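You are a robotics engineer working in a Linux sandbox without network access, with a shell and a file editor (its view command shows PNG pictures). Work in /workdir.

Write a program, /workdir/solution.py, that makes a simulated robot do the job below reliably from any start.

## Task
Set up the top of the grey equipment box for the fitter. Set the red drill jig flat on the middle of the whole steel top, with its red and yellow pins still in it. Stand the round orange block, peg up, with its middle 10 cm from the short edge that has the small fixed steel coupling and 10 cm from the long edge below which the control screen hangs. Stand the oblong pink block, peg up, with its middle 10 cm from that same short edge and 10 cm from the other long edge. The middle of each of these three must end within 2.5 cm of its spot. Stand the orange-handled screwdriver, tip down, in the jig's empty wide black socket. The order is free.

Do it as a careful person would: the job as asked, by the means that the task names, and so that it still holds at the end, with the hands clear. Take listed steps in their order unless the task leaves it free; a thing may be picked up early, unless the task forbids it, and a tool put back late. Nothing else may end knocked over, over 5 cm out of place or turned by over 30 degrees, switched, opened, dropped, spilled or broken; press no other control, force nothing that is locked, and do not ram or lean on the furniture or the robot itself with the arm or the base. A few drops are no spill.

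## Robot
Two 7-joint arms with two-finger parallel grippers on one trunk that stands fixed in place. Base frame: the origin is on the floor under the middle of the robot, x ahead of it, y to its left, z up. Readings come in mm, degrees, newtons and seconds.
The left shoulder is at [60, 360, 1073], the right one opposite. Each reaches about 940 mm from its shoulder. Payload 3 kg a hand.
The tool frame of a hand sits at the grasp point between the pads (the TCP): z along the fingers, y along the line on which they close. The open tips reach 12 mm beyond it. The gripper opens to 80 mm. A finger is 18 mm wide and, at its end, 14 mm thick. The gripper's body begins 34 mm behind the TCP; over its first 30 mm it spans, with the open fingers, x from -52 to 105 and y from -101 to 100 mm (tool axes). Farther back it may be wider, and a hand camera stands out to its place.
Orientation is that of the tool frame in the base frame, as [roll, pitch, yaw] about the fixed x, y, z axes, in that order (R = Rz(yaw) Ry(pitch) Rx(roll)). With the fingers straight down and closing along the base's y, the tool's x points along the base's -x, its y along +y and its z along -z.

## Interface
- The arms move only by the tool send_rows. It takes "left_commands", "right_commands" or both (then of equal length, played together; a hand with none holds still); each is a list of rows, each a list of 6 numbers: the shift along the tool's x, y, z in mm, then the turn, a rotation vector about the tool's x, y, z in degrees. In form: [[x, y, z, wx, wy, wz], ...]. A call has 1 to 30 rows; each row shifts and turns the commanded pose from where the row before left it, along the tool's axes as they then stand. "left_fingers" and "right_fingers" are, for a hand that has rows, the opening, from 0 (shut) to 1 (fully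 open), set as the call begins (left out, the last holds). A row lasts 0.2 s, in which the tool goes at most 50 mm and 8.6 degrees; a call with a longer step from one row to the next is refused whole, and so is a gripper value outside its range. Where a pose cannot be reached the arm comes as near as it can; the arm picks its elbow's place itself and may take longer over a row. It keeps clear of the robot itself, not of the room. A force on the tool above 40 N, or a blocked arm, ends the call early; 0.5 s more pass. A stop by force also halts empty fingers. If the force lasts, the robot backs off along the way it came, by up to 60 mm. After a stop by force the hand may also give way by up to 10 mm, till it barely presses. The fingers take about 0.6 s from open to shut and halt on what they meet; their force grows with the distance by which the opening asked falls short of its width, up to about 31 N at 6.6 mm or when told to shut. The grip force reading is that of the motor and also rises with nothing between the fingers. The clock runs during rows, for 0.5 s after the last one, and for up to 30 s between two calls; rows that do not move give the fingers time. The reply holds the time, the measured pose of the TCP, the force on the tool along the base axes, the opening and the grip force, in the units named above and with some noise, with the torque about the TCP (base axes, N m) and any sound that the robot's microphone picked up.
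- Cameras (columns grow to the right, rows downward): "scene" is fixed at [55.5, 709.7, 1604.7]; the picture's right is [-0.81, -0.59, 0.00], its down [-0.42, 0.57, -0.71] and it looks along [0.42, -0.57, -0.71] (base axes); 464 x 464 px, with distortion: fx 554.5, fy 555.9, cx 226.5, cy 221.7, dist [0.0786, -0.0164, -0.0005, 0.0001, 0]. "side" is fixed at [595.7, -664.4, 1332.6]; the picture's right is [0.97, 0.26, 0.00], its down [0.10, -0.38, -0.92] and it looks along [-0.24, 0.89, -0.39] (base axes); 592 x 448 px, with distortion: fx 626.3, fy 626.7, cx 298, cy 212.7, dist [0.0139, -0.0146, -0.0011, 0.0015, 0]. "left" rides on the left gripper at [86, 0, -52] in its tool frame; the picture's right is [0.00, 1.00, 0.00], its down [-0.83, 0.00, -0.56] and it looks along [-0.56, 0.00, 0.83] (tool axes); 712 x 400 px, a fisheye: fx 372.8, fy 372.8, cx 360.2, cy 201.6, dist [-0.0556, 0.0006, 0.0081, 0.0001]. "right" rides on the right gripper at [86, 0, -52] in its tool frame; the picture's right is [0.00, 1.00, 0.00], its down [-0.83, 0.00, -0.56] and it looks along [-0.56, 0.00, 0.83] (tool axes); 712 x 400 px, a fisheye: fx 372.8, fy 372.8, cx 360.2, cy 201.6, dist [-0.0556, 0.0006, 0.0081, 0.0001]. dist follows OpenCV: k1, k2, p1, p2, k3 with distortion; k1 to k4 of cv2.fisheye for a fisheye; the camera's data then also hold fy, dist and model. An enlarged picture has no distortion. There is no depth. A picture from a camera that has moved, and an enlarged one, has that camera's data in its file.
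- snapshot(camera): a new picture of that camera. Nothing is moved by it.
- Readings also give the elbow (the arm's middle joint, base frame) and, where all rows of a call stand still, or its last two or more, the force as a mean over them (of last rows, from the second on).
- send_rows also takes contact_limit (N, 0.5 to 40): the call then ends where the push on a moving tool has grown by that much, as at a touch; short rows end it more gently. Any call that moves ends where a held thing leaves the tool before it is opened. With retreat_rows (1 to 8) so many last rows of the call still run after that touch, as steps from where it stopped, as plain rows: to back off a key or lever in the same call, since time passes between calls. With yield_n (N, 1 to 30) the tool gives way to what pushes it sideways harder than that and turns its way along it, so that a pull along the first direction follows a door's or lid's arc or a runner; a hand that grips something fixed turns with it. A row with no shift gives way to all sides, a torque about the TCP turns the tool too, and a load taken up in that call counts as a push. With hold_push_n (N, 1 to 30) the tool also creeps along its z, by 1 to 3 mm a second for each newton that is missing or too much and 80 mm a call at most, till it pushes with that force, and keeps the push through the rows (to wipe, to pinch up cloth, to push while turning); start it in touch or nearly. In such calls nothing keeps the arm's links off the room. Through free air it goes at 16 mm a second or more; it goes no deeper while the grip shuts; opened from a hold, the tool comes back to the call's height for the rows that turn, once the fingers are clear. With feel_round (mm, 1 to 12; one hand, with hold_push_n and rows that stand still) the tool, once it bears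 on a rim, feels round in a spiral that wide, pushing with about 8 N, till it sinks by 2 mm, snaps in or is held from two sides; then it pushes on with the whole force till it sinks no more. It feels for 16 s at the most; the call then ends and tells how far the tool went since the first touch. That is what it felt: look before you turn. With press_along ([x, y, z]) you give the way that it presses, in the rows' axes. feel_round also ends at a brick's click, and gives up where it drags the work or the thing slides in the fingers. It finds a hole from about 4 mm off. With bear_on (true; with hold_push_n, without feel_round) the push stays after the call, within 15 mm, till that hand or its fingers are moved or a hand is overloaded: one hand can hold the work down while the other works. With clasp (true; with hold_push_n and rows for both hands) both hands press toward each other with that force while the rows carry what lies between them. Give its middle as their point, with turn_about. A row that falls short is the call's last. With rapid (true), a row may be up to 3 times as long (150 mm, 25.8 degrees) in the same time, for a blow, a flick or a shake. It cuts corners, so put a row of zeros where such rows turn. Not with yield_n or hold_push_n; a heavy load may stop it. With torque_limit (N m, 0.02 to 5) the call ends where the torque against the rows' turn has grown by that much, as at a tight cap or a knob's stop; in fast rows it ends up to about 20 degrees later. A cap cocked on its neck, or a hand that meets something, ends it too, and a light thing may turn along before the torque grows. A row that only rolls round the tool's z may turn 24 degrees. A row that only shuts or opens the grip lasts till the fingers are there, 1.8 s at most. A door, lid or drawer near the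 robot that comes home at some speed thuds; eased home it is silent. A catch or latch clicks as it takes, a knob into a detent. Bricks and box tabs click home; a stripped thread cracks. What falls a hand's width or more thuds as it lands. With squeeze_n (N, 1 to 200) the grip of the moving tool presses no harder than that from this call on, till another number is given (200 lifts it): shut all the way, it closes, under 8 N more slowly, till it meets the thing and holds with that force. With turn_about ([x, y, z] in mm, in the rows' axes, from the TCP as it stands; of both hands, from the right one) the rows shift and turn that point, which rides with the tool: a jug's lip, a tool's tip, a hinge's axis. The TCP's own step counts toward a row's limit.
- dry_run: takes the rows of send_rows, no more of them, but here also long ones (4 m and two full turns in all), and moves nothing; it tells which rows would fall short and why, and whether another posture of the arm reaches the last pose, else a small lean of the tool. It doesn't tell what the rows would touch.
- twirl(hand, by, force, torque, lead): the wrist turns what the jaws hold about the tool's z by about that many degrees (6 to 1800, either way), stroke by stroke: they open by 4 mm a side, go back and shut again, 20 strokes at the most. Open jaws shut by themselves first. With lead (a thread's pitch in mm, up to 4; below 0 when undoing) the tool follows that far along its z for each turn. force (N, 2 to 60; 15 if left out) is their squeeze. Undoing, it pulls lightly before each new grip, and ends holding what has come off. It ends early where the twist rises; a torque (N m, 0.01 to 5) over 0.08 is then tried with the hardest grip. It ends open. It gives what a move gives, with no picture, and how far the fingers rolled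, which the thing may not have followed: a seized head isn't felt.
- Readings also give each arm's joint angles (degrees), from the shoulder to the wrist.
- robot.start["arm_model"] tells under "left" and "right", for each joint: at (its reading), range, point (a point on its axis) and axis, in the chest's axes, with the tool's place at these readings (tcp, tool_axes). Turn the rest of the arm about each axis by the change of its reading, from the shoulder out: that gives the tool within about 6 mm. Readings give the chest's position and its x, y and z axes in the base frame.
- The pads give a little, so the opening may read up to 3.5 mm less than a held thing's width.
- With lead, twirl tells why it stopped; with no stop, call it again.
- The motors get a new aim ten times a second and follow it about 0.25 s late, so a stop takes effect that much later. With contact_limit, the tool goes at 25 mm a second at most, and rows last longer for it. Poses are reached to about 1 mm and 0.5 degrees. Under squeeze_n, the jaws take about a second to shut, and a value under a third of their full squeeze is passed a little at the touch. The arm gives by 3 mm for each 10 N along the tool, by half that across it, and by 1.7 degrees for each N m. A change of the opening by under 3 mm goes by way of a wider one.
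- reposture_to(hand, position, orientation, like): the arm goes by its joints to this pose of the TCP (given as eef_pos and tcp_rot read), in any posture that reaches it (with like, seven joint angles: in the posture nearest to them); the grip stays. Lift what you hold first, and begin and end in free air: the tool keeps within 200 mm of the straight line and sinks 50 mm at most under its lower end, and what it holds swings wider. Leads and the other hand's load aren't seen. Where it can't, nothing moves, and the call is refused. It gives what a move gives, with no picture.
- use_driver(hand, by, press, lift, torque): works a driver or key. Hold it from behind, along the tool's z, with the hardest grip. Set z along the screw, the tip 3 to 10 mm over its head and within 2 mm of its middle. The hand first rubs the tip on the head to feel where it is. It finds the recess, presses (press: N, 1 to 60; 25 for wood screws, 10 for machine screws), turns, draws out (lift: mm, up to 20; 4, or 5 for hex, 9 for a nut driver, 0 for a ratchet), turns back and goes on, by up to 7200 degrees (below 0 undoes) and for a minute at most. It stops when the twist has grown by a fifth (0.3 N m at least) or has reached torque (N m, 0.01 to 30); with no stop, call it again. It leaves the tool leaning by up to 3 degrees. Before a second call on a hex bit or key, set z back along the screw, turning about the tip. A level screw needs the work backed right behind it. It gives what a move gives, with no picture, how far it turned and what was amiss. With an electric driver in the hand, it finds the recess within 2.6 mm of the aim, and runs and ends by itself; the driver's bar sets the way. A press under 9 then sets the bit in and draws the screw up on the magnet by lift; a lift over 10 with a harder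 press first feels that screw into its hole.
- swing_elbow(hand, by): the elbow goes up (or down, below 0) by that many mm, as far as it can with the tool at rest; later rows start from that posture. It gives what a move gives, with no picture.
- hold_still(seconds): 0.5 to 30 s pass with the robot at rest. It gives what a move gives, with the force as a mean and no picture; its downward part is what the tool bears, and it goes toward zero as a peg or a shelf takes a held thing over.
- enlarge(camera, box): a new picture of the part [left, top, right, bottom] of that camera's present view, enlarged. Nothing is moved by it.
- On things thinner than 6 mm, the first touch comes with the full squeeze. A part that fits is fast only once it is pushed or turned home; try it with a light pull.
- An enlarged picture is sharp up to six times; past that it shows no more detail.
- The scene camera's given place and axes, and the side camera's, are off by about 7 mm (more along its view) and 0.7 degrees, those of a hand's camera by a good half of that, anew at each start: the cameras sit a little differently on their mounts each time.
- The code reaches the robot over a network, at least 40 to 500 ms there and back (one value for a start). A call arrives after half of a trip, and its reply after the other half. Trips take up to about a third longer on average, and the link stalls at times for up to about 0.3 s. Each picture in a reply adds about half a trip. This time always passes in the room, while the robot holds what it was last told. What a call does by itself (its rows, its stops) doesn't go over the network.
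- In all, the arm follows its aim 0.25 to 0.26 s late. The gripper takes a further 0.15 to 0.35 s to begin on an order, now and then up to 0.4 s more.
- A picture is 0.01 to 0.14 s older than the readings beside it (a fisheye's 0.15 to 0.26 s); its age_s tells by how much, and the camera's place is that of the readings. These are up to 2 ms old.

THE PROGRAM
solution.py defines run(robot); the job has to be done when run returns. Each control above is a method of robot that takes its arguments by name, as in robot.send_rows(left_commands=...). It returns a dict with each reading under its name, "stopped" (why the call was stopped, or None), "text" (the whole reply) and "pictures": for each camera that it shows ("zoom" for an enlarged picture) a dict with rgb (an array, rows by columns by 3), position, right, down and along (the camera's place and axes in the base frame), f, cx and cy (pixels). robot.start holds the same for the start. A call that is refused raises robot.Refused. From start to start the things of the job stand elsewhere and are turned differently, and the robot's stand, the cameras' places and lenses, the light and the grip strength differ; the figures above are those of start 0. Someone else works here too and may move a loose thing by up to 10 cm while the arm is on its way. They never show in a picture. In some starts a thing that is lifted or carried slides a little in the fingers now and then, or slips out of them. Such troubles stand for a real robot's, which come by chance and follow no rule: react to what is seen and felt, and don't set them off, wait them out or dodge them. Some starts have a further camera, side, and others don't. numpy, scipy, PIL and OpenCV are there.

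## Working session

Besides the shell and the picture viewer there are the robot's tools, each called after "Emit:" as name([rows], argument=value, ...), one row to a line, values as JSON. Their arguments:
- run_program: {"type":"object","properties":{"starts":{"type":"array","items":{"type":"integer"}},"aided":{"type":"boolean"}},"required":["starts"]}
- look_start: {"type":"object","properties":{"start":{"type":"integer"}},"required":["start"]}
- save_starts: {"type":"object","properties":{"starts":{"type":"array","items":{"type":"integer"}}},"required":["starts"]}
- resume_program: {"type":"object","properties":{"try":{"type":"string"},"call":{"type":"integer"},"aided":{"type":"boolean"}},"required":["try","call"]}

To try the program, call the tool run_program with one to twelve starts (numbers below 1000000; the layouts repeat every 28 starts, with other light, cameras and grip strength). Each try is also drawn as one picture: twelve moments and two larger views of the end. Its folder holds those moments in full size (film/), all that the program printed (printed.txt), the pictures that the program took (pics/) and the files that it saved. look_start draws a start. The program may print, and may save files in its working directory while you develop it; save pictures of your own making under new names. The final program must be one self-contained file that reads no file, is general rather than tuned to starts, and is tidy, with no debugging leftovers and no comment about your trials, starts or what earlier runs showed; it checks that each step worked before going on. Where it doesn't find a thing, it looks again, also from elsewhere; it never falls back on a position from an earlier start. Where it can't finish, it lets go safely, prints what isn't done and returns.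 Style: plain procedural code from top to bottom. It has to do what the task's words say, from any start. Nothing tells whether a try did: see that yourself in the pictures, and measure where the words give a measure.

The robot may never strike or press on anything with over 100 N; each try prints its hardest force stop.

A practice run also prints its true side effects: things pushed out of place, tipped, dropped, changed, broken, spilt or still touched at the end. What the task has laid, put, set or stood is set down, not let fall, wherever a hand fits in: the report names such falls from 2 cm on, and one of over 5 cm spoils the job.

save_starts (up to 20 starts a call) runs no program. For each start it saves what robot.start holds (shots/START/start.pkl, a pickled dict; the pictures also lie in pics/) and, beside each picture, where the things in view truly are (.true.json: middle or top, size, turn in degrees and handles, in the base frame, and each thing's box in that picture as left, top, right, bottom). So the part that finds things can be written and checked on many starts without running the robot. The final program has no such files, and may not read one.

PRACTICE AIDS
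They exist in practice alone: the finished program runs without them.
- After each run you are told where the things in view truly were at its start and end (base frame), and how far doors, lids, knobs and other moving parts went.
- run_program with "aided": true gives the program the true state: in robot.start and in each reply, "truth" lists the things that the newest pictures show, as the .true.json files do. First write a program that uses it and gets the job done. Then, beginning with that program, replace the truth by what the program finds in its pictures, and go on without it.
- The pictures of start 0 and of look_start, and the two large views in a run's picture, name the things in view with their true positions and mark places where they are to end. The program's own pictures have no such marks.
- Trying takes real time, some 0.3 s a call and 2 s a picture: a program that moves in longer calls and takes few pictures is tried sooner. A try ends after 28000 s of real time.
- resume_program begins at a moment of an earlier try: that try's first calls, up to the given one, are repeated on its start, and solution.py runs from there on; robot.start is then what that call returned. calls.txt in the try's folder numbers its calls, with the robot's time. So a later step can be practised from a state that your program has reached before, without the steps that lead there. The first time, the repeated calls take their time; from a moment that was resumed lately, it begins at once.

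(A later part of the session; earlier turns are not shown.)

```bash
cd /workdir && cat src/a_shapes.py src/b_arms.py src/d_move.py
```

```text
"""Set up the top of the equipment box: drill jig, round block, oblong block and screwdriver.

The cameras find the things by colour and fit their known shapes to the edges in the pictures. Each
thing is looked at again just before it is gripped, carried low round the others, set down by touch
and checked. Lengths are in mm, angles in degrees; a pose is a 4 x 4 matrix in the base frame.
"""
import itertools

import cv2
import numpy as np
from scipy.sparse import coo_matrix, csgraph
from scipy.spatial import ConvexHull, cKDTree
from scipy.spatial.transform import Rotation

HANDS = ("left", "right")
JOB = ("round", "jig", "oblong", "driver")
BLOCKS = ("round", "oblong")
TITLES = {"round": "round block", "jig": "drill jig", "oblong": "oblong block", "driver": "screwdriver"}

# The steel top. In its frame the coupling is at the -y end, which puts the screen below the -x edge.
TOP_WIDTH, TOP_LENGTH, TOP_CORNER, TOP_HEIGHT = 450.0, 688.0, 40.0, 866.0
COUPLING = np.array([-4.0, 39.0 - TOP_LENGTH / 2, 0.0])
FROM_EDGE = 100.0
SPOTS = {"jig": (0.0, 0.0, 0.0),
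         "round": (FROM_EDGE - TOP_WIDTH / 2, FROM_EDGE - TOP_LENGTH / 2, 0.0),
         "oblong": (TOP_WIDTH / 2 - FROM_EDGE, FROM_EDGE - TOP_LENGTH / 2, 0.0)}

# Points in the frames of the jig and of the screwdriver, whose y runs from mid-handle to the tip.
SOCKET_FLOOR, SOCKET_RIM = np.array([0.0, 65.0, 1.0]), np.array([0.0, 65.0, 42.5])
TIP = np.array([0.0, 109.8, 0.0])
HANDLE_RADIUS = 13.0
LEAN = 13.5  # of the screwdriver as it rests in the socket


# ---------------------------------------------------------------- geometry

def combinations(*choices):
    """One array for each list of choices; together they hold every way to take one from each."""
    return np.array(list(itertools.product(*choices))).T


def frame(place=(0, 0, 0), spin=(0, 0, 0)):
    """Pose from a place and a rotation vector; either may be a stack."""
    place, spin = np.broadcast_arrays(np.asarray(place, float), np.asarray(spin, float))
    pose = np.tile(np.eye(4), place.shape[:-1] + (1, 1))
    pose[..., :3, :3] = Rotation.from_rotvec(np.radians(spin.reshape(-1, 3))).as_matrix().reshape(place.shape + (3,))
    pose[..., :3, 3] = place
    return pose


def spin_of(pose):
    rotations = Rotation.from_matrix(pose[..., :3, :3].reshape(-1, 3, 3))
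    return rotations.as_rotvec(degrees=True).reshape(pose.shape[:-2] + (3,))


def azimuth(direction):
    return np.degrees(np.arctan2(direction[..., 1], direction[..., 0]))


def upward(amount):
    return np.multiply.outer(amount, [0.0, 0.0, 1.0])


def placed(pose, points):
    """Points of a frame (or of each of a stack of frames) in the base frame."""
    points = np.asarray(points, float)
    origin = pose[..., :3, 3] if points.ndim == 1 else pose[..., None, :3, 3]
    return points @ np.swapaxes(pose[..., :3, :3], -1, -2) + origin


def moved(pose, shift=(0, 0, 0), spin=(0, 0, 0)):
    """A pose shifted along the base axes and turned about its own origin."""
    origin = pose[..., :3, 3]
    return frame(origin + shift, spin) @ frame(-origin) @ pose


def difference(first, last):
    return last[..., :3, 3] - first[..., :3, 3], spin_of(last @ np.linalg.inv(first))


def between(first, last, share):
    shift, spin = difference(first, last)
    return moved(first, shift * share, spin * share)


def hand_down(heading, tilt):
    """Tool axes with the fingers down, leaning by tilt towards heading and closing across it."""
    return frame(spin=upward(heading)) @ frame(spin=np.multiply.outer(180.0 - np.asarray(tilt), [0, 1, 0]))


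def outline(width, length, corner):
    angle = np.radians(np.linspace(0, 90, 7))
    quarter = np.c_[width / 2 - corner + corner * np.cos(angle), length / 2 - corner + corner * np.sin(angle)]
    return np.vstack([quarter, quarter[::-1] * [-1, 1], -quarter, quarter[::-1] * [1, -1]])


def solid(corners, rounding, cue):
    """A convex part. Its cue lists mixes of red, green and blue, one of which drops off at its outline."""
    low, high = corners.min(0), corners.max(0)
    return {"corners": corners, "planes": np.unique(ConvexHull(corners).equations.round(4), axis=0),
            "middle": (low + high) / 2, "half": (high - low) / 2, "rounding": rounding, "cue": cue}


def slab(width, length, corner, low, high, cue=None, bevel=0.5, at=(0, 0)):
    levels = (low, 0), (high - bevel, 0), (high - 0.3 * bevel, 0.3 * bevel), (high, bevel)
    rings = [np.insert(outline(width - 2 * inset, length - 2 * inset, corner - inset) + at, 2, z, axis=1)
             for z, inset in levels]
    return solid(np.vstack(rings), corner, cue)


def post(diameter, low, high, cue=None, bevel=0.5, at=(0, 0)):
    return slab(diameter, diameter, diameter / 2, low, high, cue, bevel, at)


def rod(diameter, start, end, cue=None, sides=16):
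    angle = np.arange(sides) * 2 * np.pi / sides
    ring = np.c_[np.cos(angle), np.sin(angle)] * diameter / 2
    return solid(np.vstack([np.insert(ring, 1, y, axis=1) for y in (start, end)]), 0.0, cue)


def pad(side):
    ring = outline(18.9, 40.0, 6.0) - [0, 8.1]
    ring[:, 1] = np.maximum(ring[:, 1], -5.3)
    return solid(np.vstack([np.insert(ring, 1, side * y, axis=1) for y in (40.0, 48.6)]), 0.0, BLACK)


WARM, DARK, PALE, BLACK = [(1.0, -0.3, -0.7)], [(-1.0, 0.0, 0.0)], [(-0.6, 0.0, 1.0)], [(-0.33, -0.33, -0.33)]
LESS_RED = [(-0.6, 2.0, -1.4)]

# The part that the fingers hold comes first. Pegs are given at every place where they may stand.
SHAPES = {
    "jig": [post(26.6, 12.3, 38.5, DARK), slab(149, 199.5, 12.4, 0, 12.3, WARM, 1.5),
            post(36.7, 12.3, 42.5, DARK, at=(0, 65)), post(26.6, 12.3, 38.5, DARK, at=(0, -65)),
            post(25, 42, 75), post(27, 42, 91, at=(0, -65))],
    "round": [post(76.3, 0, 60.2, WARM, 2), post(44, 59, 83)],
    "oblong": [slab(114.2, 70, 12, 0, 60.2, WARM, 2), post(16, 59, 83, at=(40, 0)), post(16, 59, 83, at=(-40, 0))],
    "driver": [rod(29.8, -49.2, 49.2, WARM + LESS_RED, 6), rod(21, -59.2, -49.2, DARK), rod(18, 49.2, 75.2),
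               rod(6.8, 75.2, TIP[1], DARK)],
    "packs": [slab(229, 114, 12, 0, 49), slab(227, 112, 12, 49, 53, PALE, 2)],
    "coupling": [post(44, 0, 53)],
    "pads": [pad(1), pad(-1)],
    "room for the hand": [slab(216, 70, 10, 18, 80)],
}
FAR = 30.0  # gaps wider than this are all alike


def shell(lower, upper, spacing):
    """Points on the surface of a tapered box; each end is (x from, x to, y from, y to, z)."""
    lower, upper = np.array(lower, float), np.array(upper, float)
    sizes = np.abs([upper[1] - upper[0], upper[3] - upper[2], upper[4] - lower[4]])
    grid = combinations(*(np.linspace(0, 1, int(size / spacing) + 2) for size in sizes)).T
    x, y, z = grid[(grid % 1 == 0).any(1)].T
    ends = lower + np.outer(z, upper - lower)
    return np.c_[ends[:, 0] + x * (ends[:, 1] - ends[:, 0]), ends[:, 2] + y * (ends[:, 3] - ends[:, 2]), ends[:, 4]]


def finger_points(opening):
    finger = np.vstack([shell((-3.5, 3.5, 0, 14, 12), (-8.5, 8.5, 0, 14, 9), 12),
                        shell((-9.5, 9.5, 0, 15, 5), (-10.5, 10.5, 0, 27, -34), 12)]) + [0, opening / 2, 0]
    return np.vstack([finger, finger * [1, -1, 1]])


# The rest of a hand, in the tool frame: body, side box, camera, camera stalk and wrist.
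HAND_POINTS = np.vstack([shell((-20, 20, -102, 102, -34), (-30, 30, -102, 102, -110), 16),
                         shell((-52, -28, -20, 20, -40), (-52, -28, -20, 20, -80), 16),
                         shell((70, 106, -17, 17, -47), (70, 106, -17, 17, -84), 19),
                         shell((30, 70, -8, 8, -70), (30, 70, -8, 8, -95), 26),
                         shell((-48, 48, -70, 70, -115), (-48, 48, -48, 48, -260), 40)])
PAD_MIDDLE = 3.3  # along the tool's z


def thing_points(name):
    """Points along the lengthwise edges of a thing's parts."""
    points = []
    for part in SHAPES[name]:
        corners = part["corners"] - part["middle"]
        if name == "driver":
            points += [corners * [1, share, 1] + part["middle"] for share in (0, 0.5, 1)]
        else:
            ring = corners[:28]
            points += [(ring + (np.roll(ring, 1, 0) - ring) * share) * [1, 1, level] + part["middle"]
                       for share in np.arange(8) / 8 for level in (-1, 0, 1)]
    points = np.vstack(points)
    return points[np.unique(np.round(points / 9), axis=0, return_index=True)[1]]


def gaps(things, points, skip=None):
    """Distance from each set of points to each part of the (name, pose) things: below 0 inside, FAR at most."""
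    flat = points.reshape(-1, 3)
    found = [np.full(len(flat) // points.shape[-2], FAR)]
    for name, pose in things:
        corners = placed(pose, np.vstack([part["corners"] for part in SHAPES[name]]))
        near = np.flatnonzero(flat[:, 2] < corners[:, 2].max() + FAR)
        for axis in (0, 1):
            along = flat[near, axis]
            near = near[(along > corners[:, axis].min() - FAR) & (along < corners[:, axis].max() + FAR)]
        local = placed(np.linalg.inv(pose), flat[near])
        for part in SHAPES[name]:
            if part is not skip:
                x, y, z = (np.abs(local - part["middle"]) - part["half"]).T
                aside = box_distance(x + part["rounding"], y + part["rounding"]) - part["rounding"]
                found.append(found[0].copy())
                np.minimum.at(found[-1], near // points.shape[-2], box_distance(aside, z))
    return np.reshape(found, (-1, *points.shape[:-2]))


def crowding(distances):
    """Cost of coming that near to each part."""
    return (30 / np.maximum(distances, 0.5) - 30 / FAR + 20 * np.maximum(-distances, 0)).sum(0)


def box_distance(first, second):
    return np.hypot(np.maximum(first, 0), np.maximum(second, 0)) + np.minimum(np.maximum(first, second), 0)


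def inside_top(top, points):
    """How far points lie inside the rim of the top."""
    local = np.abs(placed(np.linalg.inv(top), points))
    return np.minimum(TOP_WIDTH / 2 - local[..., 0], TOP_LENGTH / 2 - local[..., 1])


# ---------------------------------------------------------------- arm geometry

EASY_JOINTS = np.array([0.0, 0.0, 0.0, 100.0, 0.0, 75.0, -45.0])


def other(hand):
    return HANDS[hand == "left"]


def read_arm(start, hand):
    model = start["arm_model"][hand]
    chest, axes = np.array(start["chest position"], float), np.array(start["chest axes"], float)
    axis = np.array(model["axis"], float) @ axes
    axis /= np.linalg.norm(axis, axis=1, keepdims=True)
    tool = frame(chest + np.array(model["tcp"], float) @ axes)
    tool[:3, :3] = (np.array(model["tool_axes"], float) @ axes).T
    return {"at": np.array(model["at"], float), "range": np.array(model["range"], float), "tool": tool,
            "point": chest + np.array(model["point"], float) @ axes, "axis": axis,
            "other shoulder": chest + np.array(start["arm_model"][other(hand)]["point"][0], float) @ axes}


def forward(arm, joints):
    """Tool poses, and a point on each joint's axis with that axis, for a stack of joint angles."""
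    chain = np.tile(np.eye(4), (len(joints), 1, 1))
    points, axes = [], []
    for point, axis, angle in zip(arm["point"], arm["axis"], np.radians(joints - arm["at"]).T):
        points.append(placed(chain, point))
        axes.append(chain[:, :3, :3] @ axis)
        twist = np.zeros((4, 4))
        twist[:3] = np.c_[np.cross(np.eye(3), axis), np.cross(point, axis)]
        angle = angle[:, None, None]
        chain = chain @ (np.eye(4) + np.sin(angle) * twist + (1 - np.cos(angle)) * (twist @ twist))
    return chain @ arm["tool"], np.stack(points, 1), np.stack(axes, 1)


def inverse(arm, tools, seeds=None, steps=30):
    """Joint angles for a stack of tool poses, and the room left to joint limits and the other arm (below 0: none)."""
    low, high = arm["range"][:, 0] + 2, arm["range"][:, 1] - 2
    low[3] = 30
    if seeds is None:
        bearing, sense = azimuth(tools[:, :3, 3] - arm["point"][0]), np.sign(arm["axis"][0][2])
        seeds = np.tile(EASY_JOINTS, (len(tools), 1))
        seeds[:, 0] = sense * bearing
        seeds[:, 6] = (sense * (bearing + 90 - azimuth(tools[:, :3, 1])) + 225) % 360 - 225
    joints = np.array(np.broadcast_to(seeds, (len(tools), 7)))
    for step in range(steps + 1):
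        reached, points, axes = forward(arm, joints)
        turn = tools[:, :3, :3] @ reached[:, :3, :3].swapaxes(1, 2)
        error = np.hstack([(tools - reached)[:, :3, 3] / 300, np.radians(spin_of(turn))])
        if step == steps:
            break
        rates = np.concatenate([np.cross(axes, reached[:, None, :3, 3] - points) / 300, axes], 2)
        jacobian = rates.swapaxes(1, 2)
        wish = (EASY_JOINTS - joints) * [0.05, 0.02, 0.2, 0, 0.03, 0, 0]
        wish += 0.5 * (np.clip(joints, low + 25, high - 25) - joints)
        wish = np.radians(wish)[..., None] * (step < steps - 5)
        change = rates @ np.linalg.solve(jacobian @ rates + 1e-3 * np.eye(6), error[..., None] - jacobian @ wish)
        change = np.degrees(wish + change)[..., 0]
        joints = np.clip(joints + change / np.maximum(1, np.abs(change).max(1, keepdims=True) / 20), low, high)
    apart = np.linalg.norm((points[:, 5] - arm["other shoulder"])[:, :2], axis=1)
    room = np.minimum(np.minimum(joints - low, high - joints).min(1), (apart - 235) / 2)
    return joints, np.where(np.abs(error).max(1) < 0.003, room, -1.0)


def tool_pose(world, hand):
    reading = world["reading"]
    turn = Rotation.from_euler("xyz", reading[hand + "_tcp_rot"], degrees=True)
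    return frame(reading[hand + "_eef_pos"], turn.as_rotvec(degrees=True))


def grip_pose(world, hand):
    """The tool pose, shifted to where the hand's camera sees the pads."""
    return tool_pose(world, hand) @ world["pad shifts"][hand]


def robot_balls(world):
    """Centres and radii of balls that cover both arms as they stand."""
    balls = []
    for hand in HANDS:
        reading, tool = world["reading"], tool_pose(world, hand)
        points = forward(world["arms"][hand], np.array([reading[hand + "_joint angles"]], float))[1][0]
        chain = [points[1], points[3], points[5], placed(tool, [0, 0, -230]), placed(tool, [0, 0, -160])]
        limbs = np.vstack([np.linspace(first, last, 8) for first, last in zip(chain, chain[1:])])
        fingers = placed(tool, finger_points(reading[hand + "_width"]))
        for centres, radius in (limbs, 68), (placed(tool, HAND_POINTS), 12), (fingers, 6):
            balls.append(np.insert(centres, 3, radius, axis=1))
    return np.vstack(balls)


# ---------------------------------------------------------------- moving

def command(world, name, **arguments):
    """Call one of the robot's controls. The poses of things in a hand go along with it."""
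    hand, load = world["holding"] or (HANDS[0], ())
    before = tool_pose(world, hand)
    world["reading"] = getattr(world["robot"], name)(**arguments)
    for thing in load:
        world["poses"][thing] = tool_pose(world, hand) @ np.linalg.inv(before) @ world["poses"][thing]
    return world["reading"]


def miss(world, hand, pose):
    """How far the hand is from a pose, with a degree counted as 2 mm."""
    shift, spin = difference(grip_pose(world, hand), pose)
    return np.linalg.norm(shift) + 2 * np.linalg.norm(spin)


def follow(world, hand, poses, step=30.0, **options):
    """Take the hand through poses. False if it is stopped or falls short."""
    way = [grip_pose(world, hand)]
    for pose in poses:
        shift, spin = difference(way[-1], pose)
        count = int(max(np.linalg.norm(shift) / step, np.linalg.norm(spin) / 6)) + 1
        way += list(between(way[-1], pose, np.arange(1, count + 1)[:, None] / count))
    for first in range(1, len(way), 30):
        part = np.array([grip_pose(world, hand), *way[first:first + 30]])
        tools = part @ np.linalg.inv(world["pad shifts"][hand])
        steps = np.linalg.inv(tools[:-1]) @ tools[1:]
        rows = np.c_[steps[:, :3, 3], spin_of(steps)].tolist()
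        if command(world, "send_rows", **{hand + "_commands": rows}, **options)["stopped"]:
            return False
        if np.linalg.norm(difference(grip_pose(world, hand), part[-1])[0]) > 15 or miss(world, hand, part[-1]) > 20:
            return False
    return True


def settle(world, hand, pose):
    """Bring the hand exactly to a pose close by."""
    for _ in range(3):
        if miss(world, hand, pose) > 0.8:
            follow(world, hand, [pose], 15)
    return miss(world, hand, pose) < 4


def set_fingers(world, hand, opening):
    reading = command(world, "send_rows", **{hand + "_commands": [[0.0] * 6], hand + "_fingers": float(opening) / 80})
    return reading[hand + "_width"]


def skyline(world):
    """Height of the tallest thing on the top."""
    corners = [placed(pose, part["corners"]) for name, pose in world["poses"].items() for part in SHAPES[name]]
    return np.vstack([*corners, upward([world["height"] + 90])])[:, 2].max()


def above(world, hand, poses):
    """The poses raised just clear of all things, and further to where the arm may travel by its joints."""
    lowest = placed(poses, np.vstack([HAND_POINTS, finger_points(80)]))[..., 2].min(-1)
    inward = (world["arms"][hand]["point"][0] - poses[..., :3, 3]) * [1, 1, 0]
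    reach = np.linalg.norm(inward, axis=-1, keepdims=True)
    clear = moved(poses, upward(np.maximum(skyline(world) + 8 - lowest, 0)))
    rise = np.maximum(skyline(world) + 70 + 60 * (poses[..., 2, 2] > -0.8) - lowest, 0)
    return clear, moved(poses, upward(rise) + inward / reach * 45 * (reach > 600) * (rise > 0)[..., None])


def drawn_back(poses):
    """Where the hand goes first on letting go: straight up, or back and up if it lies on its side."""
    return moved(poses, upward(30) - 48 * poses[..., :3, 2] * (poses[..., 2:3, 2] > -0.8))


def travel(world, hand, pose, joints):
    """Rise clear of the things, then go by the joints to a pose in free air."""
    clear, high = above(world, hand, grip_pose(world, hand))
    if miss(world, hand, high) > 8:
        follow(world, hand, [clear, high])
    if miss(world, hand, above(world, hand, grip_pose(world, hand))[0]) > 1:
        return False
    tool = pose @ np.linalg.inv(world["pad shifts"][hand])
    angles = Rotation.from_matrix(tool[:3, :3]).as_euler("xyz", degrees=True)
    world["parked"].discard(hand)
    try:
        command(world, "reposture_to", hand=hand, position=tool[:3, 3].tolist(), orientation=angles.tolist(),
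                like=joints.tolist())
    except world["robot"].Refused:
        return False
    return miss(world, hand, pose) < 15


def travel_to_best(world, hand, poses, costs):
    """Travel to the cheapest of some poses that the arm reaches with ease."""
    joints, room = inverse(world["arms"][hand], poses)
    order = [index for index in np.argsort(costs) if room[index] > 8 and np.isfinite(costs[index])]
    return any(travel(world, hand, poses[index], joints[index]) for index in order[:3])


def park(world, hand):
    """Put a hand high up on its own side, with its camera on the middle of the top."""
    if hand not in world["parked"]:
        side, middle = (1 if hand == "left" else -1), world["middle"]
        place = np.array([420.0, side * np.clip(side * middle[1] + 450, 400, 600), world["height"] + 400])
        sight = middle - place
        slant = np.degrees(np.arctan2(np.linalg.norm(sight[:2]), -sight[2]))
        swings, tilts = combinations(range(-60, 61, 10), range(0, 31, 5))
        poses = frame(place) @ hand_down(azimuth(sight) + swings, tilts)
        if travel_to_best(world, hand, poses, np.abs(swings) + np.abs(slant - 30 - tilts)):
            world["parked"].add(hand)
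    return hand in world["parked"]


def aim_camera(world, hand, target, distance, heading, tilt):
    """Point a hand's camera at a target, as nearly from the given distance and direction as the arm can."""
    swings, tilts, farther = combinations(range(-90, 91, 15), range(-30, 31, 10), (1, 1.25, 1.5))
    sight = np.array([86, 0, -52]) + np.outer(distance * farther, [-0.43, 0, 0.9])
    poses = frame(target) @ hand_down(heading + swings, tilts) @ frame(-sight)
    x, y, z = poses[:, :3, 3].T
    allowed = (z > skyline(world) + 85) & (x > 280) & (y * (1 if hand == "left" else -1) > -200)
    costs = np.where(allowed, np.abs(swings) + np.abs(tilts - tilt) + 80 * (farther - 1), np.inf)
    return park(world, other(hand)) and travel_to_best(world, hand, poses, costs)
```

```bash
cd /workdir && cat src/f_plan.py
```

```text
# ---------------------------------------------------------------- planning

# Opening before the grip, widths read when held, weight (N), places for the middle of the pads
# with their costs, and turns about the vertical that a carry may give the thing.
GRIPS = {
    "round": {"opening": 80, "held": (72, 79), "weight": 3, "turns": (0,),
              "places": [(0, 0, 49, 0), (0, 0, 53, 6)]},
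    "jig": {"opening": 46, "held": (24.3, 29.5), "weight": 12, "turns": (0, -20, 20, -45, 45),
            "places": [(0, 0, 40.3, 0)]},
    "oblong": {"opening": 80, "held": (66, 73.5), "weight": 2.5, "turns": (0, -30, 30, -60, 60, -90, 90),
               "places": [(x, 0, z, abs(x) / 3 + z - 45) for x in (0, -8, 8) for z in (45, 49, 53)]},
    "driver": {"opening": 44, "held": (23, 32), "weight": 2.5, "turns": (0, -45, 45, -90, 90),
               "places": [(0, y, 2, abs(y - 3) / 2) for y in (3, -7, 13, -20, 26)]},
}
LOAD_POINTS = {name: thing_points(name) for name in (*JOB, "room for the hand")}
# Heights of the screwdriver's tip: over the rim before it goes in; over the socket's floor with the
# collar just clear of the rim, and once the collar is in.
TIP_HOVER, COLLAR_CLEAR, SEATED = 18.0, 12.0, 3.8


def goal(world, name):
    """A thing's pose on its spot, turned as it is now."""
    pose = world["poses"][name]
    return moved(pose, placed(world["top"], SPOTS[name]) - pose[:3, 3])


def turn_tip_down(driver):
    """The rotation vector that would bring the screwdriver upright."""
    axis = np.cross(driver[:3, 1], [0, 0, -1])
    sine = max(np.linalg.norm(axis), 1e-9)
    return axis / sine * np.degrees(np.arctan2(sine, -driver[2, 1]))


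def tip_in_jig(world):
    """The screwdriver's tip measured from the floor of the socket, and the angle of its lean."""
    driver = world["poses"]["driver"]
    return placed(driver, TIP) - placed(world["poses"]["jig"], SOCKET_FLOOR), np.linalg.norm(turn_tip_down(driver))


def in_place(world, name):
    if name not in world["poses"] or name == "driver" and "jig" not in world["poses"]:
        return False
    if name == "driver":
        tip, lean = tip_in_jig(world)
        return np.linalg.norm(tip[:2]) < 13 and tip[2] < SEATED + 1 and lean < 22
    return np.linalg.norm(difference(world["poses"][name], goal(world, name))[0]) < 15


def riders(world, name):
    """The things that move when this one is carried."""
    return [name, "driver"] if name == "jig" and in_place(world, "driver") else [name]


def bystanders(world, name):
    return [(thing, pose) for thing, pose in world["poses"].items() if thing not in riders(world, name)]


def hand_gaps(world, things, poses, name):
    """Distances from the hand, open for the named thing, to things and to the top itself."""
    body, fingers = placed(poses, HAND_POINTS), placed(poses, finger_points(GRIPS[name]["opening"]))
    lowest = np.minimum(body[..., 2].min(-1), fingers[..., 2].min(-1))
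    return np.concatenate([gaps(things, body), gaps(things, fingers, SHAPES[name][0]),
                           np.minimum(lowest - world["height"] + 1, FAR)[None]])


def strain(room):
    """Cost of working that near to a joint's limit."""
    return np.where(room > 3, 80 / np.clip(room, 3, 30), np.inf)


def grasp_options(world, name):
    """For each hand the poses in which it can grip a thing, with joint angles and costs."""
    pose, places = world["poses"][name], np.array(GRIPS[name]["places"])
    headings = {"oblong": (0, 180), "driver": (-90, 90)}.get(name, range(0, 360, 15))
    place, headings, tilts = combinations(range(len(places)), headings, (0, -10, 10, -20, 20, -27, 27))
    grasps = (frame(placed(pose, places[place, :3])) @ hand_down(azimuth(pose[:3, 1]) - 90 + headings, tilts)
              @ frame([0, 0, -PAD_MIDDLE]))
    distances = hand_gaps(world, world["poses"].items(), grasps, name)
    costs = crowding(distances) + places[place, 3] + 0.2 * np.abs(tilts) * (name != "driver")
    for failed in world["failed grasps"]:
        shift, spin = difference(failed, grasps)
        costs += 15 * (np.linalg.norm(shift, axis=1) < 20) * (np.linalg.norm(spin, axis=1) < 14)
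    grasps, costs = grasps[distances.min(0) > 0.5], costs[distances.min(0) > 0.5]
    options = {}
    for hand in HANDS if len(grasps) else ():
        joints, room = inverse(world["arms"][hand], grasps)
        room = np.minimum(room, inverse(world["arms"][hand], above(world, hand, grasps)[0], joints, 12)[1])
        if (room > 3).any():
            options[hand] = grasps[room > 3], joints[room > 3], (costs + strain(room))[room > 3]
    return options


def top_grid(world, anchor, spacing):
    """Places in a square grid through anchor that lie on the top."""
    line = np.arange(-720, 721, spacing)
    grid = anchor + combinations(line, line, [0]).T @ world["top"][:3, :3].T
    return grid[inside_top(world["top"], grid) > min(40, inside_top(world["top"], anchor) - 1)]


def route(world, name, hand, grasp, shift, turn, joints, end_joints):
    """The lowest way to carry a gripped thing round the others: poses of the hand and the cost, or None."""
    pose = world["poses"][name]
    start = pose[:3, 3]
    cells = np.vstack([start, start + shift, top_grid(world, start, 16)]) - start
    gone, left = np.linalg.norm(cells, axis=1), np.linalg.norm(cells - shift, axis=1)
    share = (gone / (gone + left + 1e-6))[:, None]

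    def carried(shifts, shares):
        return frame(start + shifts, upward(turn) * shares) @ frame(-start)

    moves = carried(cells, share)
    room = inverse(world["arms"][hand], moves @ grasp, joints + (end_joints - joints) * share, 15)[1]
    load = np.vstack([placed(pose, LOAD_POINTS[name]), placed(grasp, np.vstack([HAND_POINTS, finger_points(80)]))])
    pairs = cKDTree(cells).query_pairs(24, output_type="ndarray")
    lengths = np.linalg.norm(cells[pairs[:, 0]] - cells[pairs[:, 1]], axis=1) + 1
    near_rim = np.maximum(70 - inside_top(world["top"], start + cells), 0) / 15
    for lift in (9, 21, 35, 51, 68, 100):
        low = load[load[:, 2] + lift < skyline(world) + FAR] + upward(lift)
        distances = gaps(bystanders(world, name), placed(moves, low))
        least = distances.min(0)
        needed = np.minimum(5, np.minimum(least[0] - 1 + gone / 12, least[1] - 1 + left / 12))
        costs = np.where(least >= needed, crowding(distances) + strain(room) + near_rim, np.inf)
        weights = lengths * costs[pairs].mean(1)
        usable = np.isfinite(weights)
        graph = coo_matrix((weights[usable], pairs[usable].T), (len(cells),) * 2)
        totals, previous = csgraph.dijkstra(graph, False, 1, True)
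        if np.isfinite(totals[0]):
            way = [0]
            while way[-1] != 1:
                way.append(previous[way[-1]])
            way = np.c_[cells, share][way]
            way[1:-1] = (way[:-2] + way[1:-1] + way[2:]) / 3
            return carried(way[:, :3] + upward(lift), way[:, 3:]) @ grasp, 0.6 * (lift - 9) + totals[0] / 600
    return None


def plan_carry(world, name, options, spots, spot_costs):
    """The best way to move a thing to one of the spots, or None."""
    pose, candidates = world["poses"][name], []
    for hand, (grasps, joints, costs) in options.items():
        grip, spot, turn = combinations(range(len(grasps)), range(len(spots)), GRIPS[name]["turns"])
        moves = frame(spots[spot], upward(turn)) @ frame(-pose[:3, 3])
        ends = moves @ grasps[grip]
        end_joints, room = inverse(world["arms"][hand], ends, joints[grip], 22)
        totals = costs[grip] + spot_costs[spot] + strain(room) + 0.06 * np.abs(turn)
        best = np.argsort(totals)[:min(200, (room > 3).sum())]
        if len(best):
            others = bystanders(world, name)
            distances = np.concatenate([hand_gaps(world, others, ends[best], name)[:-1],
                                        gaps(others, placed(moves[best] @ pose, LOAD_POINTS[name]))])
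            totals = totals[best] + crowding(distances)
            shifts = spots[spot] - pose[:3, 3]
            candidates += [(total, hand, grasps[grip[i]], shifts[i], turn[i], joints[grip[i]], end_joints[i])
                           for total, i, gap in zip(totals, best, distances.min(0)) if gap > 2]
    candidates.sort(key=lambda candidate: candidate[0])
    plan, tried = None, []
    for total, hand, grasp, shift, turn, joints, end_joints in candidates:
        if len(tried) == 8 or plan and total > plan["cost"] - 8:
            break
        if all(np.abs(np.r_[joints, end_joints] - earlier).max() > 9 for earlier in tried):
            tried.append(np.r_[joints, end_joints])
            found = route(world, name, hand, grasp, shift, turn, joints, end_joints)
            if found and (not plan or total + found[1] < plan["cost"]):
                plan = {"name": name, "hand": hand, "grasp": grasp, "joints": joints,
                        "way": found[0], "cost": total + found[1]}
    return plan


def claims(world, name):
    """What a thing must keep clear of: the others, and the room to grip the screwdriver while it lies."""
    things = bystanders(world, name)
    if name != "driver" and "driver" in world["poses"] and not in_place(world, "driver"):
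        things.append(("room for the hand", world["poses"]["driver"]))
    return things


def plan_aside(world, name, options):
    """Move a thing to a free place that both arms reach well and that is nobody else's spot."""
    pose = world["poses"][name]
    spots = top_grid(world, pose[:3, 3], 20)
    spots[:, 2] = world["height"] + HANDLE_RADIUS * (name == "driver")
    things = claims(world, name)
    things += [(thing, goal(world, thing)) for thing in SPOTS if thing != name and thing in world["poses"]]
    points = np.vstack([LOAD_POINTS[name], *[LOAD_POINTS["room for the hand"]] * (name == "driver")])
    distances = gaps(things, placed(moved(pose, spots - pose[:3, 3]), points))
    reach = np.max([np.linalg.norm((spots - arm["point"][0])[:, :2], axis=1) for arm in world["arms"].values()], 0)
    way = np.linalg.norm(spots - pose[:3, 3], axis=1)
    near_rim = np.maximum(80 - inside_top(world["top"], spots), 0)
    costs = crowding(distances) + np.maximum(reach - 760, 0) / 6 + near_rim / 5 + way / 50
    if name in SPOTS:
        costs += np.linalg.norm(spots - goal(world, name)[:3, 3], axis=1) / 25
    chosen = []
    for index in np.argsort(costs):
        if distances[:, index].min() > 6 and way[index] > 15 and len(chosen) < 8:
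            if all(np.linalg.norm(spots[index] - spots[earlier]) > 55 for earlier in chosen):
                chosen.append(index)
    return plan_carry(world, name, options, spots[chosen], costs[chosen]) if chosen else None


def plan_stand(world, options):
    """The best way to turn the screwdriver tip down and bring it over the socket, or None."""
    pose, jig = world["poses"]["driver"], world["poses"]["jig"]
    start, pitch = pose[:3, 3], turn_tip_down(pose)
    hover = placed(jig, SOCKET_RIM) + upward(TIP_HOVER + TIP[1])
    seated = placed(jig, SOCKET_FLOOR) + upward(TIP[1])
    first_turns = (0, -40, 40, -80, 80) if np.linalg.norm(pitch) > 45 else (0,)
    for lift, extra in (22, 0), (60, 0), (100, 50):
        raised = np.r_[start[:2], max(start[2], world["height"] + HANDLE_RADIUS + lift)]
        upright = np.r_[start[:2], hover[2] + extra]
        shares = np.linspace(0, 1, 7)
        turning, crossing = np.linspace(raised, upright, 7), np.linspace(upright, hover + upward(extra), 7)
        places = np.vstack([turning, crossing, hover, seated])
        plan = None
        for hand, (grasps, joints, costs) in options.items():
            grip, first, second = combinations(range(len(grasps)), first_turns, range(-90, 91, 30))
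            pitches = np.outer(np.r_[shares, [1] * 9], pitch)
            yaws = np.outer(first, np.r_[shares, [1] * 9]) + np.outer(second, np.r_[[0] * 7, shares, 1, 1])
            moves = frame(places, upward(yaws)) @ frame(spin=pitches) @ frame(-start)
            ways, angles = moves @ grasps[grip, None], joints[grip]
            alive, least_room = np.arange(len(grip)), np.full(len(grip), 90.0)
            for step in range(len(places)):
                if len(alive):
                    new_angles, room = inverse(world["arms"][hand], ways[alive, step], angles[alive], 10)
                    smooth = np.abs(new_angles - angles[alive]).max(1) < 40
                    angles[alive] = new_angles
                    least_room[alive] = np.minimum(least_room[alive], np.where(smooth, room, -1))
                    alive = alive[least_room[alive] > 3]
            level = np.degrees(np.arcsin(-ways[:, -1, 2, 2]))
            tip_hidden = ways[:, -1, 2, 0] > 0
            totals = costs[grip] + 2 * strain(least_room) + 0.05 * (np.abs(first) + np.abs(second))
            totals += 0.4 * (27 - level) + 3 * tip_hidden
            best = np.argsort(totals)[:min(60, len(alive))]
            if not len(best):
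                continue
            others = bystanders(world, "driver")
            load = placed(moves[best, :-1] @ pose, LOAD_POINTS["driver"])
            hands = np.concatenate([ways[best], drawn_back(ways[best, -1:])], 1)
            distances = np.concatenate([hand_gaps(world, others, hands, "driver").min(-1), gaps(others, load).min(-1),
                                        np.minimum(load[..., 2].min((1, 2)) - world["height"], FAR)[None]])
            totals = np.where(distances.min(0) > 5, totals[best] + crowding(distances), np.inf)
            if totals.min() < (plan["cost"] if plan else np.inf):
                index = best[totals.argmin()]
                plan = {"name": "driver", "hand": hand, "grasp": grasps[grip[index]], "joints": joints[grip[index]],
                        "turning": ways[index, :7], "crossing": ways[index, 7:-1], "cost": totals.min()}
        if plan:
            return plan
    return None


def in_the_way(world, name):
    """The loose things that take up a thing's spot or, for the screwdriver, the room to grip it."""
    if name == "driver":
        points = placed(world["poses"][name], LOAD_POINTS["room for the hand"])
    else:
        points = placed(goal(world, name), LOAD_POINTS[name])
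    things = [thing for thing, pose in claims(world, name) if gaps([(thing, pose)], points).min() < 3]
    return [thing for thing in JOB if thing in things or thing == "driver" and "room for the hand" in things]


def next_plan(world, open_jobs):
    """Move a thing to its spot if that can be done; else move one aside, to make room or to pass it on."""
    names = [name for name in open_jobs if name in SPOTS] or ["driver"] * ("jig" not in world["unsure"])
    aside = []
    for name in names:
        plan, blockers = None, in_the_way(world, name)
        if name == "driver":
            plan = plan_stand(world, grasp_options(world, name))
        elif not blockers:
            plan = plan_carry(world, name, grasp_options(world, name), goal(world, name)[None, :3, 3], np.zeros(1))
        if plan:
            return plan
        aside += [*blockers, name]
    for name in dict.fromkeys(aside):
        plan = name not in world["unsure"] and plan_aside(world, name, grasp_options(world, name))
        if plan:
            return plan
    return None
```

```bash
cd /workdir && cat src/g_act.py; cat dev/debug.py; cat dev/t5.py; cat dev/sub.py; cat build.sh
```

```text
# ---------------------------------------------------------------- handling

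def holds(world, hand, name):
    narrowest, widest = GRIPS[name]["held"]
    return narrowest < world["reading"][hand + "_width"] < widest


def let_go(world, hand, name):
    """Open the fingers and take the hand clear."""
    world["holding"] = None
    set_fingers(world, hand, np.clip(world["reading"][hand + "_width"] + 24, GRIPS[name]["opening"], 80))
    pose = drawn_back(grip_pose(world, hand))
    follow(world, hand, [pose], 8)
    follow(world, hand, [above(world, hand, pose)[0]])


def pick(world, plan):
    """Look at the thing from just above it and, if all is as planned for, grip it."""
    name, hand, planned = plan["name"], plan["hand"], dict(world["poses"])
    clear, high = above(world, hand, plan["grasp"])
    if not park(world, other(hand)):
        return False
    if miss(world, hand, clear) > 130 or miss(world, hand, above(world, hand, grip_pose(world, hand))[0]) > 5:
        if not travel(world, hand, high, inverse(world["arms"][hand], high[None], plan["joints"])[0][0]):
            world["failed grasps"].append(plan["grasp"])
            return False
    world["parked"].discard(hand)
    follow(world, hand, [clear], **{hand + "_fingers": GRIPS[name]["opening"] / 80})
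    if not look(world, [name]):
        return False
    if any(differs(thing, planned.get(thing, frame()), pose) for thing, pose in world["poses"].items()):
        return False

    shift, spin = difference(planned[name], world["poses"][name])
    grasp = moved(plan["grasp"], shift, spin * [0, 0, name != "round"])
    if not reach_round(world, hand, grasp):
        world["failed grasps"].append(grasp)
        return False
    set_fingers(world, hand, 0)
    if not holds(world, hand, name):
        let_go(world, hand, name)
        return False
    world["holding"] = hand, riders(world, name)
    return True


def reach_round(world, hand, grasp):
    """Lower the open fingers round a thing, slowly at the end. If they meet something, rise again."""
    over, near = (moved(grasp, upward(rise)) for rise in (max(grip_pose(world, hand)[2, 3] - grasp[2, 3], 25), 25))
    if settle(world, hand, over) and follow(world, hand, [near], 5, contact_limit=5) and settle(world, hand, near):
        follow(world, hand, [grasp], 2, contact_limit=5)
    if miss(world, hand, grasp) < 6:
        return True
    follow(world, hand, [over], 15)
    return False


def set_down(world, hand, name, depth):
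    """Lower a thing until the top takes its weight, let go and look where it is."""
    if holds(world, hand, name):
        lowest = moved(grip_pose(world, hand), upward(-depth - 14))
        follow(world, hand, [lowest], 2, contact_limit=GRIPS[name]["weight"] + 3)
    pose, load = world["poses"][name], world["holding"][1]
    place = [*pose[:2, 3], world["height"] + HANDLE_RADIUS * (name == "driver")]
    world["poses"][name] = frame(place, upward(azimuth(pose[:3, 1]) - 90))
    let_go(world, hand, name)
    look(world, load)


def carry(world, plan):
    """If the thing sits in the fingers as planned, lift it, take it along the planned way and set it down."""
    name, hand, start = plan["name"], plan["hand"], grip_pose(world, plan["hand"])
    expected = world["poses"][name]
    update(world, take_views(world, [hand]), name, False)
    if np.linalg.norm(difference(expected, world["poses"][name])[0]) > 15:
        let_go(world, hand, name)
        return
    world["poses"][name] = expected
    fading = np.linspace(1, 0, len(plan["way"]))[:, None]
    shift, spin = difference(plan["grasp"], start)
    way = moved(plan["way"], shift * fading, spin * fading)
    arrived = follow(world, hand, way[:1], 6) and holds(world, hand, name) and follow(world, hand, way)
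    if holds(world, hand, name) and not arrived:
        world["failed grasps"].append(start)
    set_down(world, hand, name, grip_pose(world, hand)[2, 3] - start[2, 3])


def watch_driver(world, hand, doubt):
    """See how the screwdriver sits in the fingers. True if it is still held.

    A sideways slip of its tip by less than doubt is put down to the pictures.
    """
    gripped = world["poses"]["driver"]
    if not holds(world, hand, "driver"):
        return False
    if not look(world, ["driver"], world["cameras"], placed(gripped, TIP * 0.6)):
        return False
    slip = placed(world["poses"]["driver"], TIP) - placed(gripped, TIP)
    slide = gripped[:3, 1] * (gripped[:3, 1] @ slip)
    if np.linalg.norm(slip - slide) < doubt:
        world["poses"]["driver"] = moved(gripped, slide)
    return holds(world, hand, "driver")


def seat_driver(world, hand):
    """Lower the tip into the socket, trying round about where the collar lands on the rim. True once it is in."""
    driver, floor = world["poses"]["driver"], placed(world["poses"]["jig"], SOCKET_FLOOR)
    seated = frame(floor + upward(TIP[1]), turn_tip_down(driver)) @ frame(-driver[:3, 3]) @ grip_pose(world, hand)
    hover, low = moved(seated, SOCKET_RIM - SOCKET_FLOOR + upward(TIP_HOVER)), moved(seated, upward(COLLAR_CLEAR))
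    rings = [(0, 0), *((3, angle) for angle in range(0, 360, 60)), *((5.5, angle) for angle in range(0, 360, 36))]
    if settle(world, hand, hover) and follow(world, hand, [low], 3, contact_limit=4):
        for radius, angle in rings:
            pose = moved(low, placed(frame(spin=upward(angle)), [radius, 0, 0]))
            settle(world, hand, pose)
            follow(world, hand, [moved(pose, upward(-COLLAR_CLEAR - 5))], 1.5, contact_limit=4)
            if tip_in_jig(world)[0][2] > SEATED and angle == 0 and not watch_driver(world, hand, 0):
                break
            if not holds(world, hand, "driver"):
                break
            if tip_in_jig(world)[0][2] < SEATED:
                return True
            follow(world, hand, [pose], 4)
    if holds(world, hand, "driver"):
        follow(world, hand, [moved(grip_pose(world, hand), upward(hover[2, 3] - grip_pose(world, hand)[2, 3]))], 8)
    return False


def stand_driver(world, hand):
    """Turn the gripped screwdriver tip down and stand it in the socket; failing that, lay it back."""
    start, passed = grip_pose(world, hand), []
    for doubt in (6, 6, 6, 0, 0, 0):
        if not watch_driver(world, hand, doubt):
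            break
        tip, lean = tip_in_jig(world)
        if np.linalg.norm(tip[:2]) < 10 and lean < 5:
            if seat_driver(world, hand):
                let_go(world, hand, "driver")
                return
        else:
            joints = np.array([world["reading"][hand + "_joint angles"]], float)
            plan = plan_stand(world, {hand: (grip_pose(world, hand)[None], joints, np.zeros(1))})
            if not plan:
                break
            way = plan["turning"] if lean > 45 else plan["crossing"]
            passed.append(way[0])
            if not follow(world, hand, way, 20):
                break
            passed += list(way[1:])
    if holds(world, hand, "driver"):
        world["failed grasps"].append(start)
        follow(world, hand, passed[::-1], 20)
    set_down(world, hand, "driver", grip_pose(world, hand)[2, 3] - start[2, 3])


# ---------------------------------------------------------------- the job

def pins_seen(world, views):
    """Whether the pictures show the yellow and the red cap above their bushes."""
    shown = []
    for cap, hues in ([0, 0, 73], (0.6, 1.3)), ([0, -65, 88], (-0.3, 0.35)):
        votes = []
        for view in views:
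            grid = ground_grid(placed(world["poses"]["jig"], cap), 4, world["height"] + cap[2], 2.0)
            pixels = project(world, view, grid)
            if in_sight(view, grid, pixels).all():
                red, green, blue = np.median(sample(view["image"], pixels), (0, 1))
                votes.append(red > 1.15 * blue and hues[0] < (green - blue) / (red - blue) < hues[1])
        shown.append(2 * sum(votes) >= len(votes) > 0)
    return all(shown)


def find_top(world):
    """Survey from more and more sides until the top and its coupling are found."""
    views = [make_view(world, camera, picture) for camera, picture in world["reading"]["pictures"].items()]
    for hand in HANDS:
        park(world, hand)
    views += take_views(world, world["cameras"])
    return any(survey(world, views, swing) for swing in (0, 30, -60))


def work(world):
    """Do whatever is open, one thing at a time, until a last look with both hands clear finds nothing to do."""
    searches, checked = 0, False
    for _ in range(30):
        lost = [name for name in JOB if name in world["unsure"]]
        open_jobs = [name for name in JOB if name not in lost and not in_place(world, name)]
        if lost and searches < 4:
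            look_elsewhere(world, lost[0], searches)
            searches += 1
            continue
        plan = open_jobs and next_plan(world, open_jobs)
        if plan:
            checked = False
            if pick(world, plan):
                if "way" in plan:
                    carry(world, plan)
                else:
                    stand_driver(world, plan["hand"])
                searches *= bool(lost)
        elif checked:
            return
        else:
            for hand in HANDS:
                park(world, hand)
            look(world, JOB, world["cameras"])
            checked = True


def run(robot):
    start = robot.start
    world = {"robot": robot, "reading": start, "cameras": list(start["pictures"]),
             "arms": {hand: read_arm(start, hand) for hand in HANDS},
             "mounts": {camera: np.zeros(6) for camera in start["pictures"]},
             "pad shifts": {hand: frame() for hand in HANDS},
             "height": TOP_HEIGHT, "middle": np.array([600.0, 0.0, TOP_HEIGHT]),
             "poses": {}, "unsure": set(), "parked": set(), "failed grasps": [], "holding": None}
    found = False
    try:
        found = find_top(world)
        if found:
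            work(world)
    except robot.Refused as refusal:
        print("Stopped, as the robot refused a call:", refusal)
        if world["holding"]:
            hand, load = world["holding"]
            set_down(world, hand, load[0], 120)
    for hand in HANDS:
        park(world, hand)

    if not found:
        print("Not done: the top of the box and its coupling were not found, so nothing was moved.")
        return
    problems = [f"the {TITLES[name]} is not seen in its place" for name in JOB
                if name in world["unsure"] or not in_place(world, name)]
    if "jig" in world["poses"] and not pins_seen(world, take_views(world, HANDS)):
        problems.append("the two pins are not seen in the jig")
    print("Not done: " + "; ".join(problems) + "." if problems else "Done: all four things are in their places.")


# ================= debug =================
import time as _time, pickle as _pickle, traceback as _tb
np.set_printoptions(precision=1,suppress=True,linewidth=200)
_D={'truth':{},'n':0,'t0':_time.time()}
_NM={'drill jig':'jig','round locating nest':'round','oblong locating nest':'oblong','torque driver':'driver','sealed kit pack':'packs'}
_CEN={'jig':[0,0,21],'round':[0,0,41.5],'oblong':[0,0,41.5],'driver':[0,25.2,0],'packs':[0,0,26]}
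def _log(*a):
    with open('log.txt','a') as f: print(f"[{_D['W']['reading']['clock'] if 'W' in _D else 0:.0f}s/{_time.time()-_D['t0']:.0f}]",*a,file=f)
def _truth(r):
    for t in r.get('truth',[]) or []:
        if t['name'] in _NM:_D['truth'][_NM[t['name']]]=t
def _wrap(name,after,before=None):
    f=globals()[name]
    def g(*a,**k):
        _D['W']=a[0]
        c=before(*a,**k) if before else None
        r=f(*a,**k);after(r,c,*a,**k);return r
    globals()[name]=g
def _errs(W,names=FACES):
    o=''
    for n in names:
        if n in W['poses'] and n in _D['truth']:
            t=_D['truth'][n];d=placed(W['poses'][n],_CEN[n])-t['centre']
            o+=f" {n}{'?' if n in W['unsure'] else ''} {d if n=='driver' else d[:2]}"+(f" tilt{t['tilt']}" if t.get('tilt') else '')
    return o
def _cmd(r,c,W,name,**k):
    _truth(r)
    if r.get('stopped'):
        h='left' if 'left_commands' in k or k.get('hand')=='left' else 'right'
        _log('    stop',name,h,str(r['stopped'])[:150],np.array(r[h+'_eef_pos']),r[h+'_ft_force'],r[h+'_torque'],r[h+'_width'])
    for key in r:
        if 'sound' in key or 'heard' in key:_log('    sound',r[key])
_wrap('command',_cmd)
def _tv(r,c,W,*a,**k):
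    _D['n']+=1
    keep={k:v for k,v in W.items() if k not in('robot','reading')};keep['reading']={k:v for k,v in W['reading'].items() if k not in('pictures','text')}
    _pickle.dump((keep,[dict(v,image=v['image'].astype(np.uint8),blocked=v['blocked'].astype(np.uint16)) for v in r],dict(_D['truth'])),open(f"look{_D['n']:02d}.pkl",'wb'))
_wrap('take_views',_tv)
_mv=make_view
_sc={}
def _tp(r,c,W,views,name,*a,**k):_sc.setdefault(name,[]).append(f'{r[0]:.2f}/{r[1]}')
_wrap('try_pose',_tp)
def _lk(r,c,W,wanted,*a,**k):
    _log('  look',_D['n'],wanted,r,' '.join(f"{n}:{v[0]}{'>'+max(v) if len(v)>1 else ''}" for n,v in _sc.items()),'|',_errs(W))
    if 'driver' in wanted and 'jig' in W['poses'] and W['poses']['driver'][2,1]<-.5:_log('     tip',*tip_in_jig(W))
_wrap('look',_lk,lambda *a,**k:_sc.clear())
_wrap('look_elsewhere',_lk,lambda *a,**k:_sc.clear())
def _sv(r,c,W,*a):
    _log('survey',r,_errs(W),'height',round(W['height'],1),'pads',[p[:3,3] for p in W['pad shifts'].values()],'top',W['middle'],round(float(azimuth(W['top'][:3,0])),1) if r else None)
_wrap('survey',_sv)
def _pl(p,c,W,*a):
    if not p:return _log('NO PLAN',a)
    g=p['grasp'];o=f"PLAN {p['name']} {p['hand']} h{(azimuth(g[:3,1])+90)%360-180:.0f} t{np.degrees(np.arcsin(-g[2,0])):.0f} at{g[:3,3]} c{p['cost']:.0f}"
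    if 'way' in p:w=p['way'];o+=f" lift{w[0][2,3]-g[2,3]:.0f} turn{difference(g,w[-1])[1][2]:.0f} to{w[-1][:2,3]}"
    else:e=p['crossing'][-1];o+=f" az{azimuth(e[:3,2]):.0f} lev{np.degrees(np.arcsin(-e[2,2])):.0f} cam{'UP' if e[2,0]>0 else 'DN'}"
    _log(o)
_wrap('next_plan',_pl)
def _fo(r,c,W,h,poses,*a,**k):
    s,w=difference(grip_pose(W,h),poses[-1])
    if not r and not W['reading']['stopped'] or r and miss(W,h,poses[-1])>5:_log('    follow',r,h,s,w,W['reading'][h+'_joint angles'],W['reading']['text'][-200:] if not r else '')
_wrap('follow',_fo)
_wrap('travel',lambda r,c,W,h,p,q:r or _log('    TRAVEL FAILED',h,p[:3,3],q,grip_pose(W,h)[:3,3]))
_wrap('reach_round',lambda r,c,W,h,g:_log('  reach',r,*difference(grip_pose(W,h),g)))
_wrap('set_fingers',lambda r,c,W,h,o:_log('  fingers',h,o,'->',r,W['reading'][h+'_gripper_force'],W['reading'][h+'_ft_force']))
_wrap('pick',lambda r,c,W,p:r or _log('  pick gave up'))
_wrap('plan_stand',lambda r,c,W,o:_log('  plan_stand',r and round(r['cost'])))
_wrap('seat_driver',lambda r,c,W,h:_log('  seat',r))
def _up(r,c,W,V,name,wanted,*a):
    if len(V)==1 and W['holding'] and W['holding'][1][0]==name and not wanted:_log('  gripcheck',_D['n'],name,*difference(c,W['poses'][name]),_sc.get(name),_errs(W,[name]))
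_wrap('update',_up,lambda W,V,name,*a:(_sc.pop(name,0) if len(V)==1 else 0,W['poses'].get(name))[1])
_run=run
def run(robot):
    _truth(robot.start)
    if int(robot.start['pictures']['scene']['rgb'].sum())%2:robot.start['pictures'].pop('side',None);_log('no side')
    try:_run(robot)
    except Exception:
        print(_tb.format_exc()[-900:])
    _log('END')
exec(open('dev/t3.py').read().split("if __name__")[0])
CEN={'jig':[0,0,21],'round':[0,0,41.5],'oblong':[0,0,41.5],'driver':[0,25.2,0],'packs':[0,0,26]}
aim_camera=lambda *a:False
def resurvey(run):
    W,V,T=loadlook(run,1);views=list(V)
    import re
    first=int(re.search(r'look (\d+)',open(glob.glob(f'runs/{run}*/log.txt')[0]).read())[1])
    for n in range(2,first):
        _,V,T=loadlook(run,n);views+=V
    W['holding']=None;t0=time.time();ok=survey(W,views,0)
    o=f'{run} {ok} h{W["height"]:.1f} '
    for n in JOB:o+=f"{n} {np.linalg.norm((placed(W['poses'][n],CEN[n])-T[n]['centre'])[:2]):.1f} "
    top=frame([*T['jig']['centre'][:2],866],[0,0,T['jig']['yaw']])@frame([-110,-50,0]);o+='top '+err(W['top'],top)+' goals '+' '.join('%.1f'%np.linalg.norm((placed(top,SPOTS[n])-placed(W['top'],SPOTS[n]))[:2]) for n in SPOTS)
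    for c in W['cameras']:
        r=fit(W,[v for v in views if v['camera']==c],dict(W['poses']),list(JOB),(2,),FIXED);a=np.sum(list(r.values()),0);o+=f' | {c} {a[0]/max(a[1],1):.2f}'
    print(o,f'{time.time()-t0:.0f}s',flush=True);return W
if __name__=='__main__':
    for d in sorted(sum((glob.glob(f'runs/{a}*') for a in sys.argv[1:]),[])):
        W=resurvey(d[5:]);pickle.dump({k:W[k] for k in('mounts','height','pad shifts')},open(d+'/recal.pkl','wb'))
def sub(path,old,new):
    import glob
    path=glob.glob(f'/workdir/src/{path}*')[0] if len(path)==1 else path
    s=open(path).read(); assert s.count(old)==1,(path,old,s.count(old)); open(path,'w').write(s.replace(old,new))
def swap(path,start,end,new):
    import glob
    path=glob.glob(f'/workdir/src/{path}*')[0]
    s=open(path).read();a=s.index(start);b=s.index(end,a) if end else len(s);open(path,'w').write(s[:a]+new+s[b:])
#!/bin/bash
cd /workdir
cat src/*.py > solution.py
[ "$1" = d ] && cat dev/debug.py >> solution.py
python -m py_compile solution.py && wc -l solution.py
```

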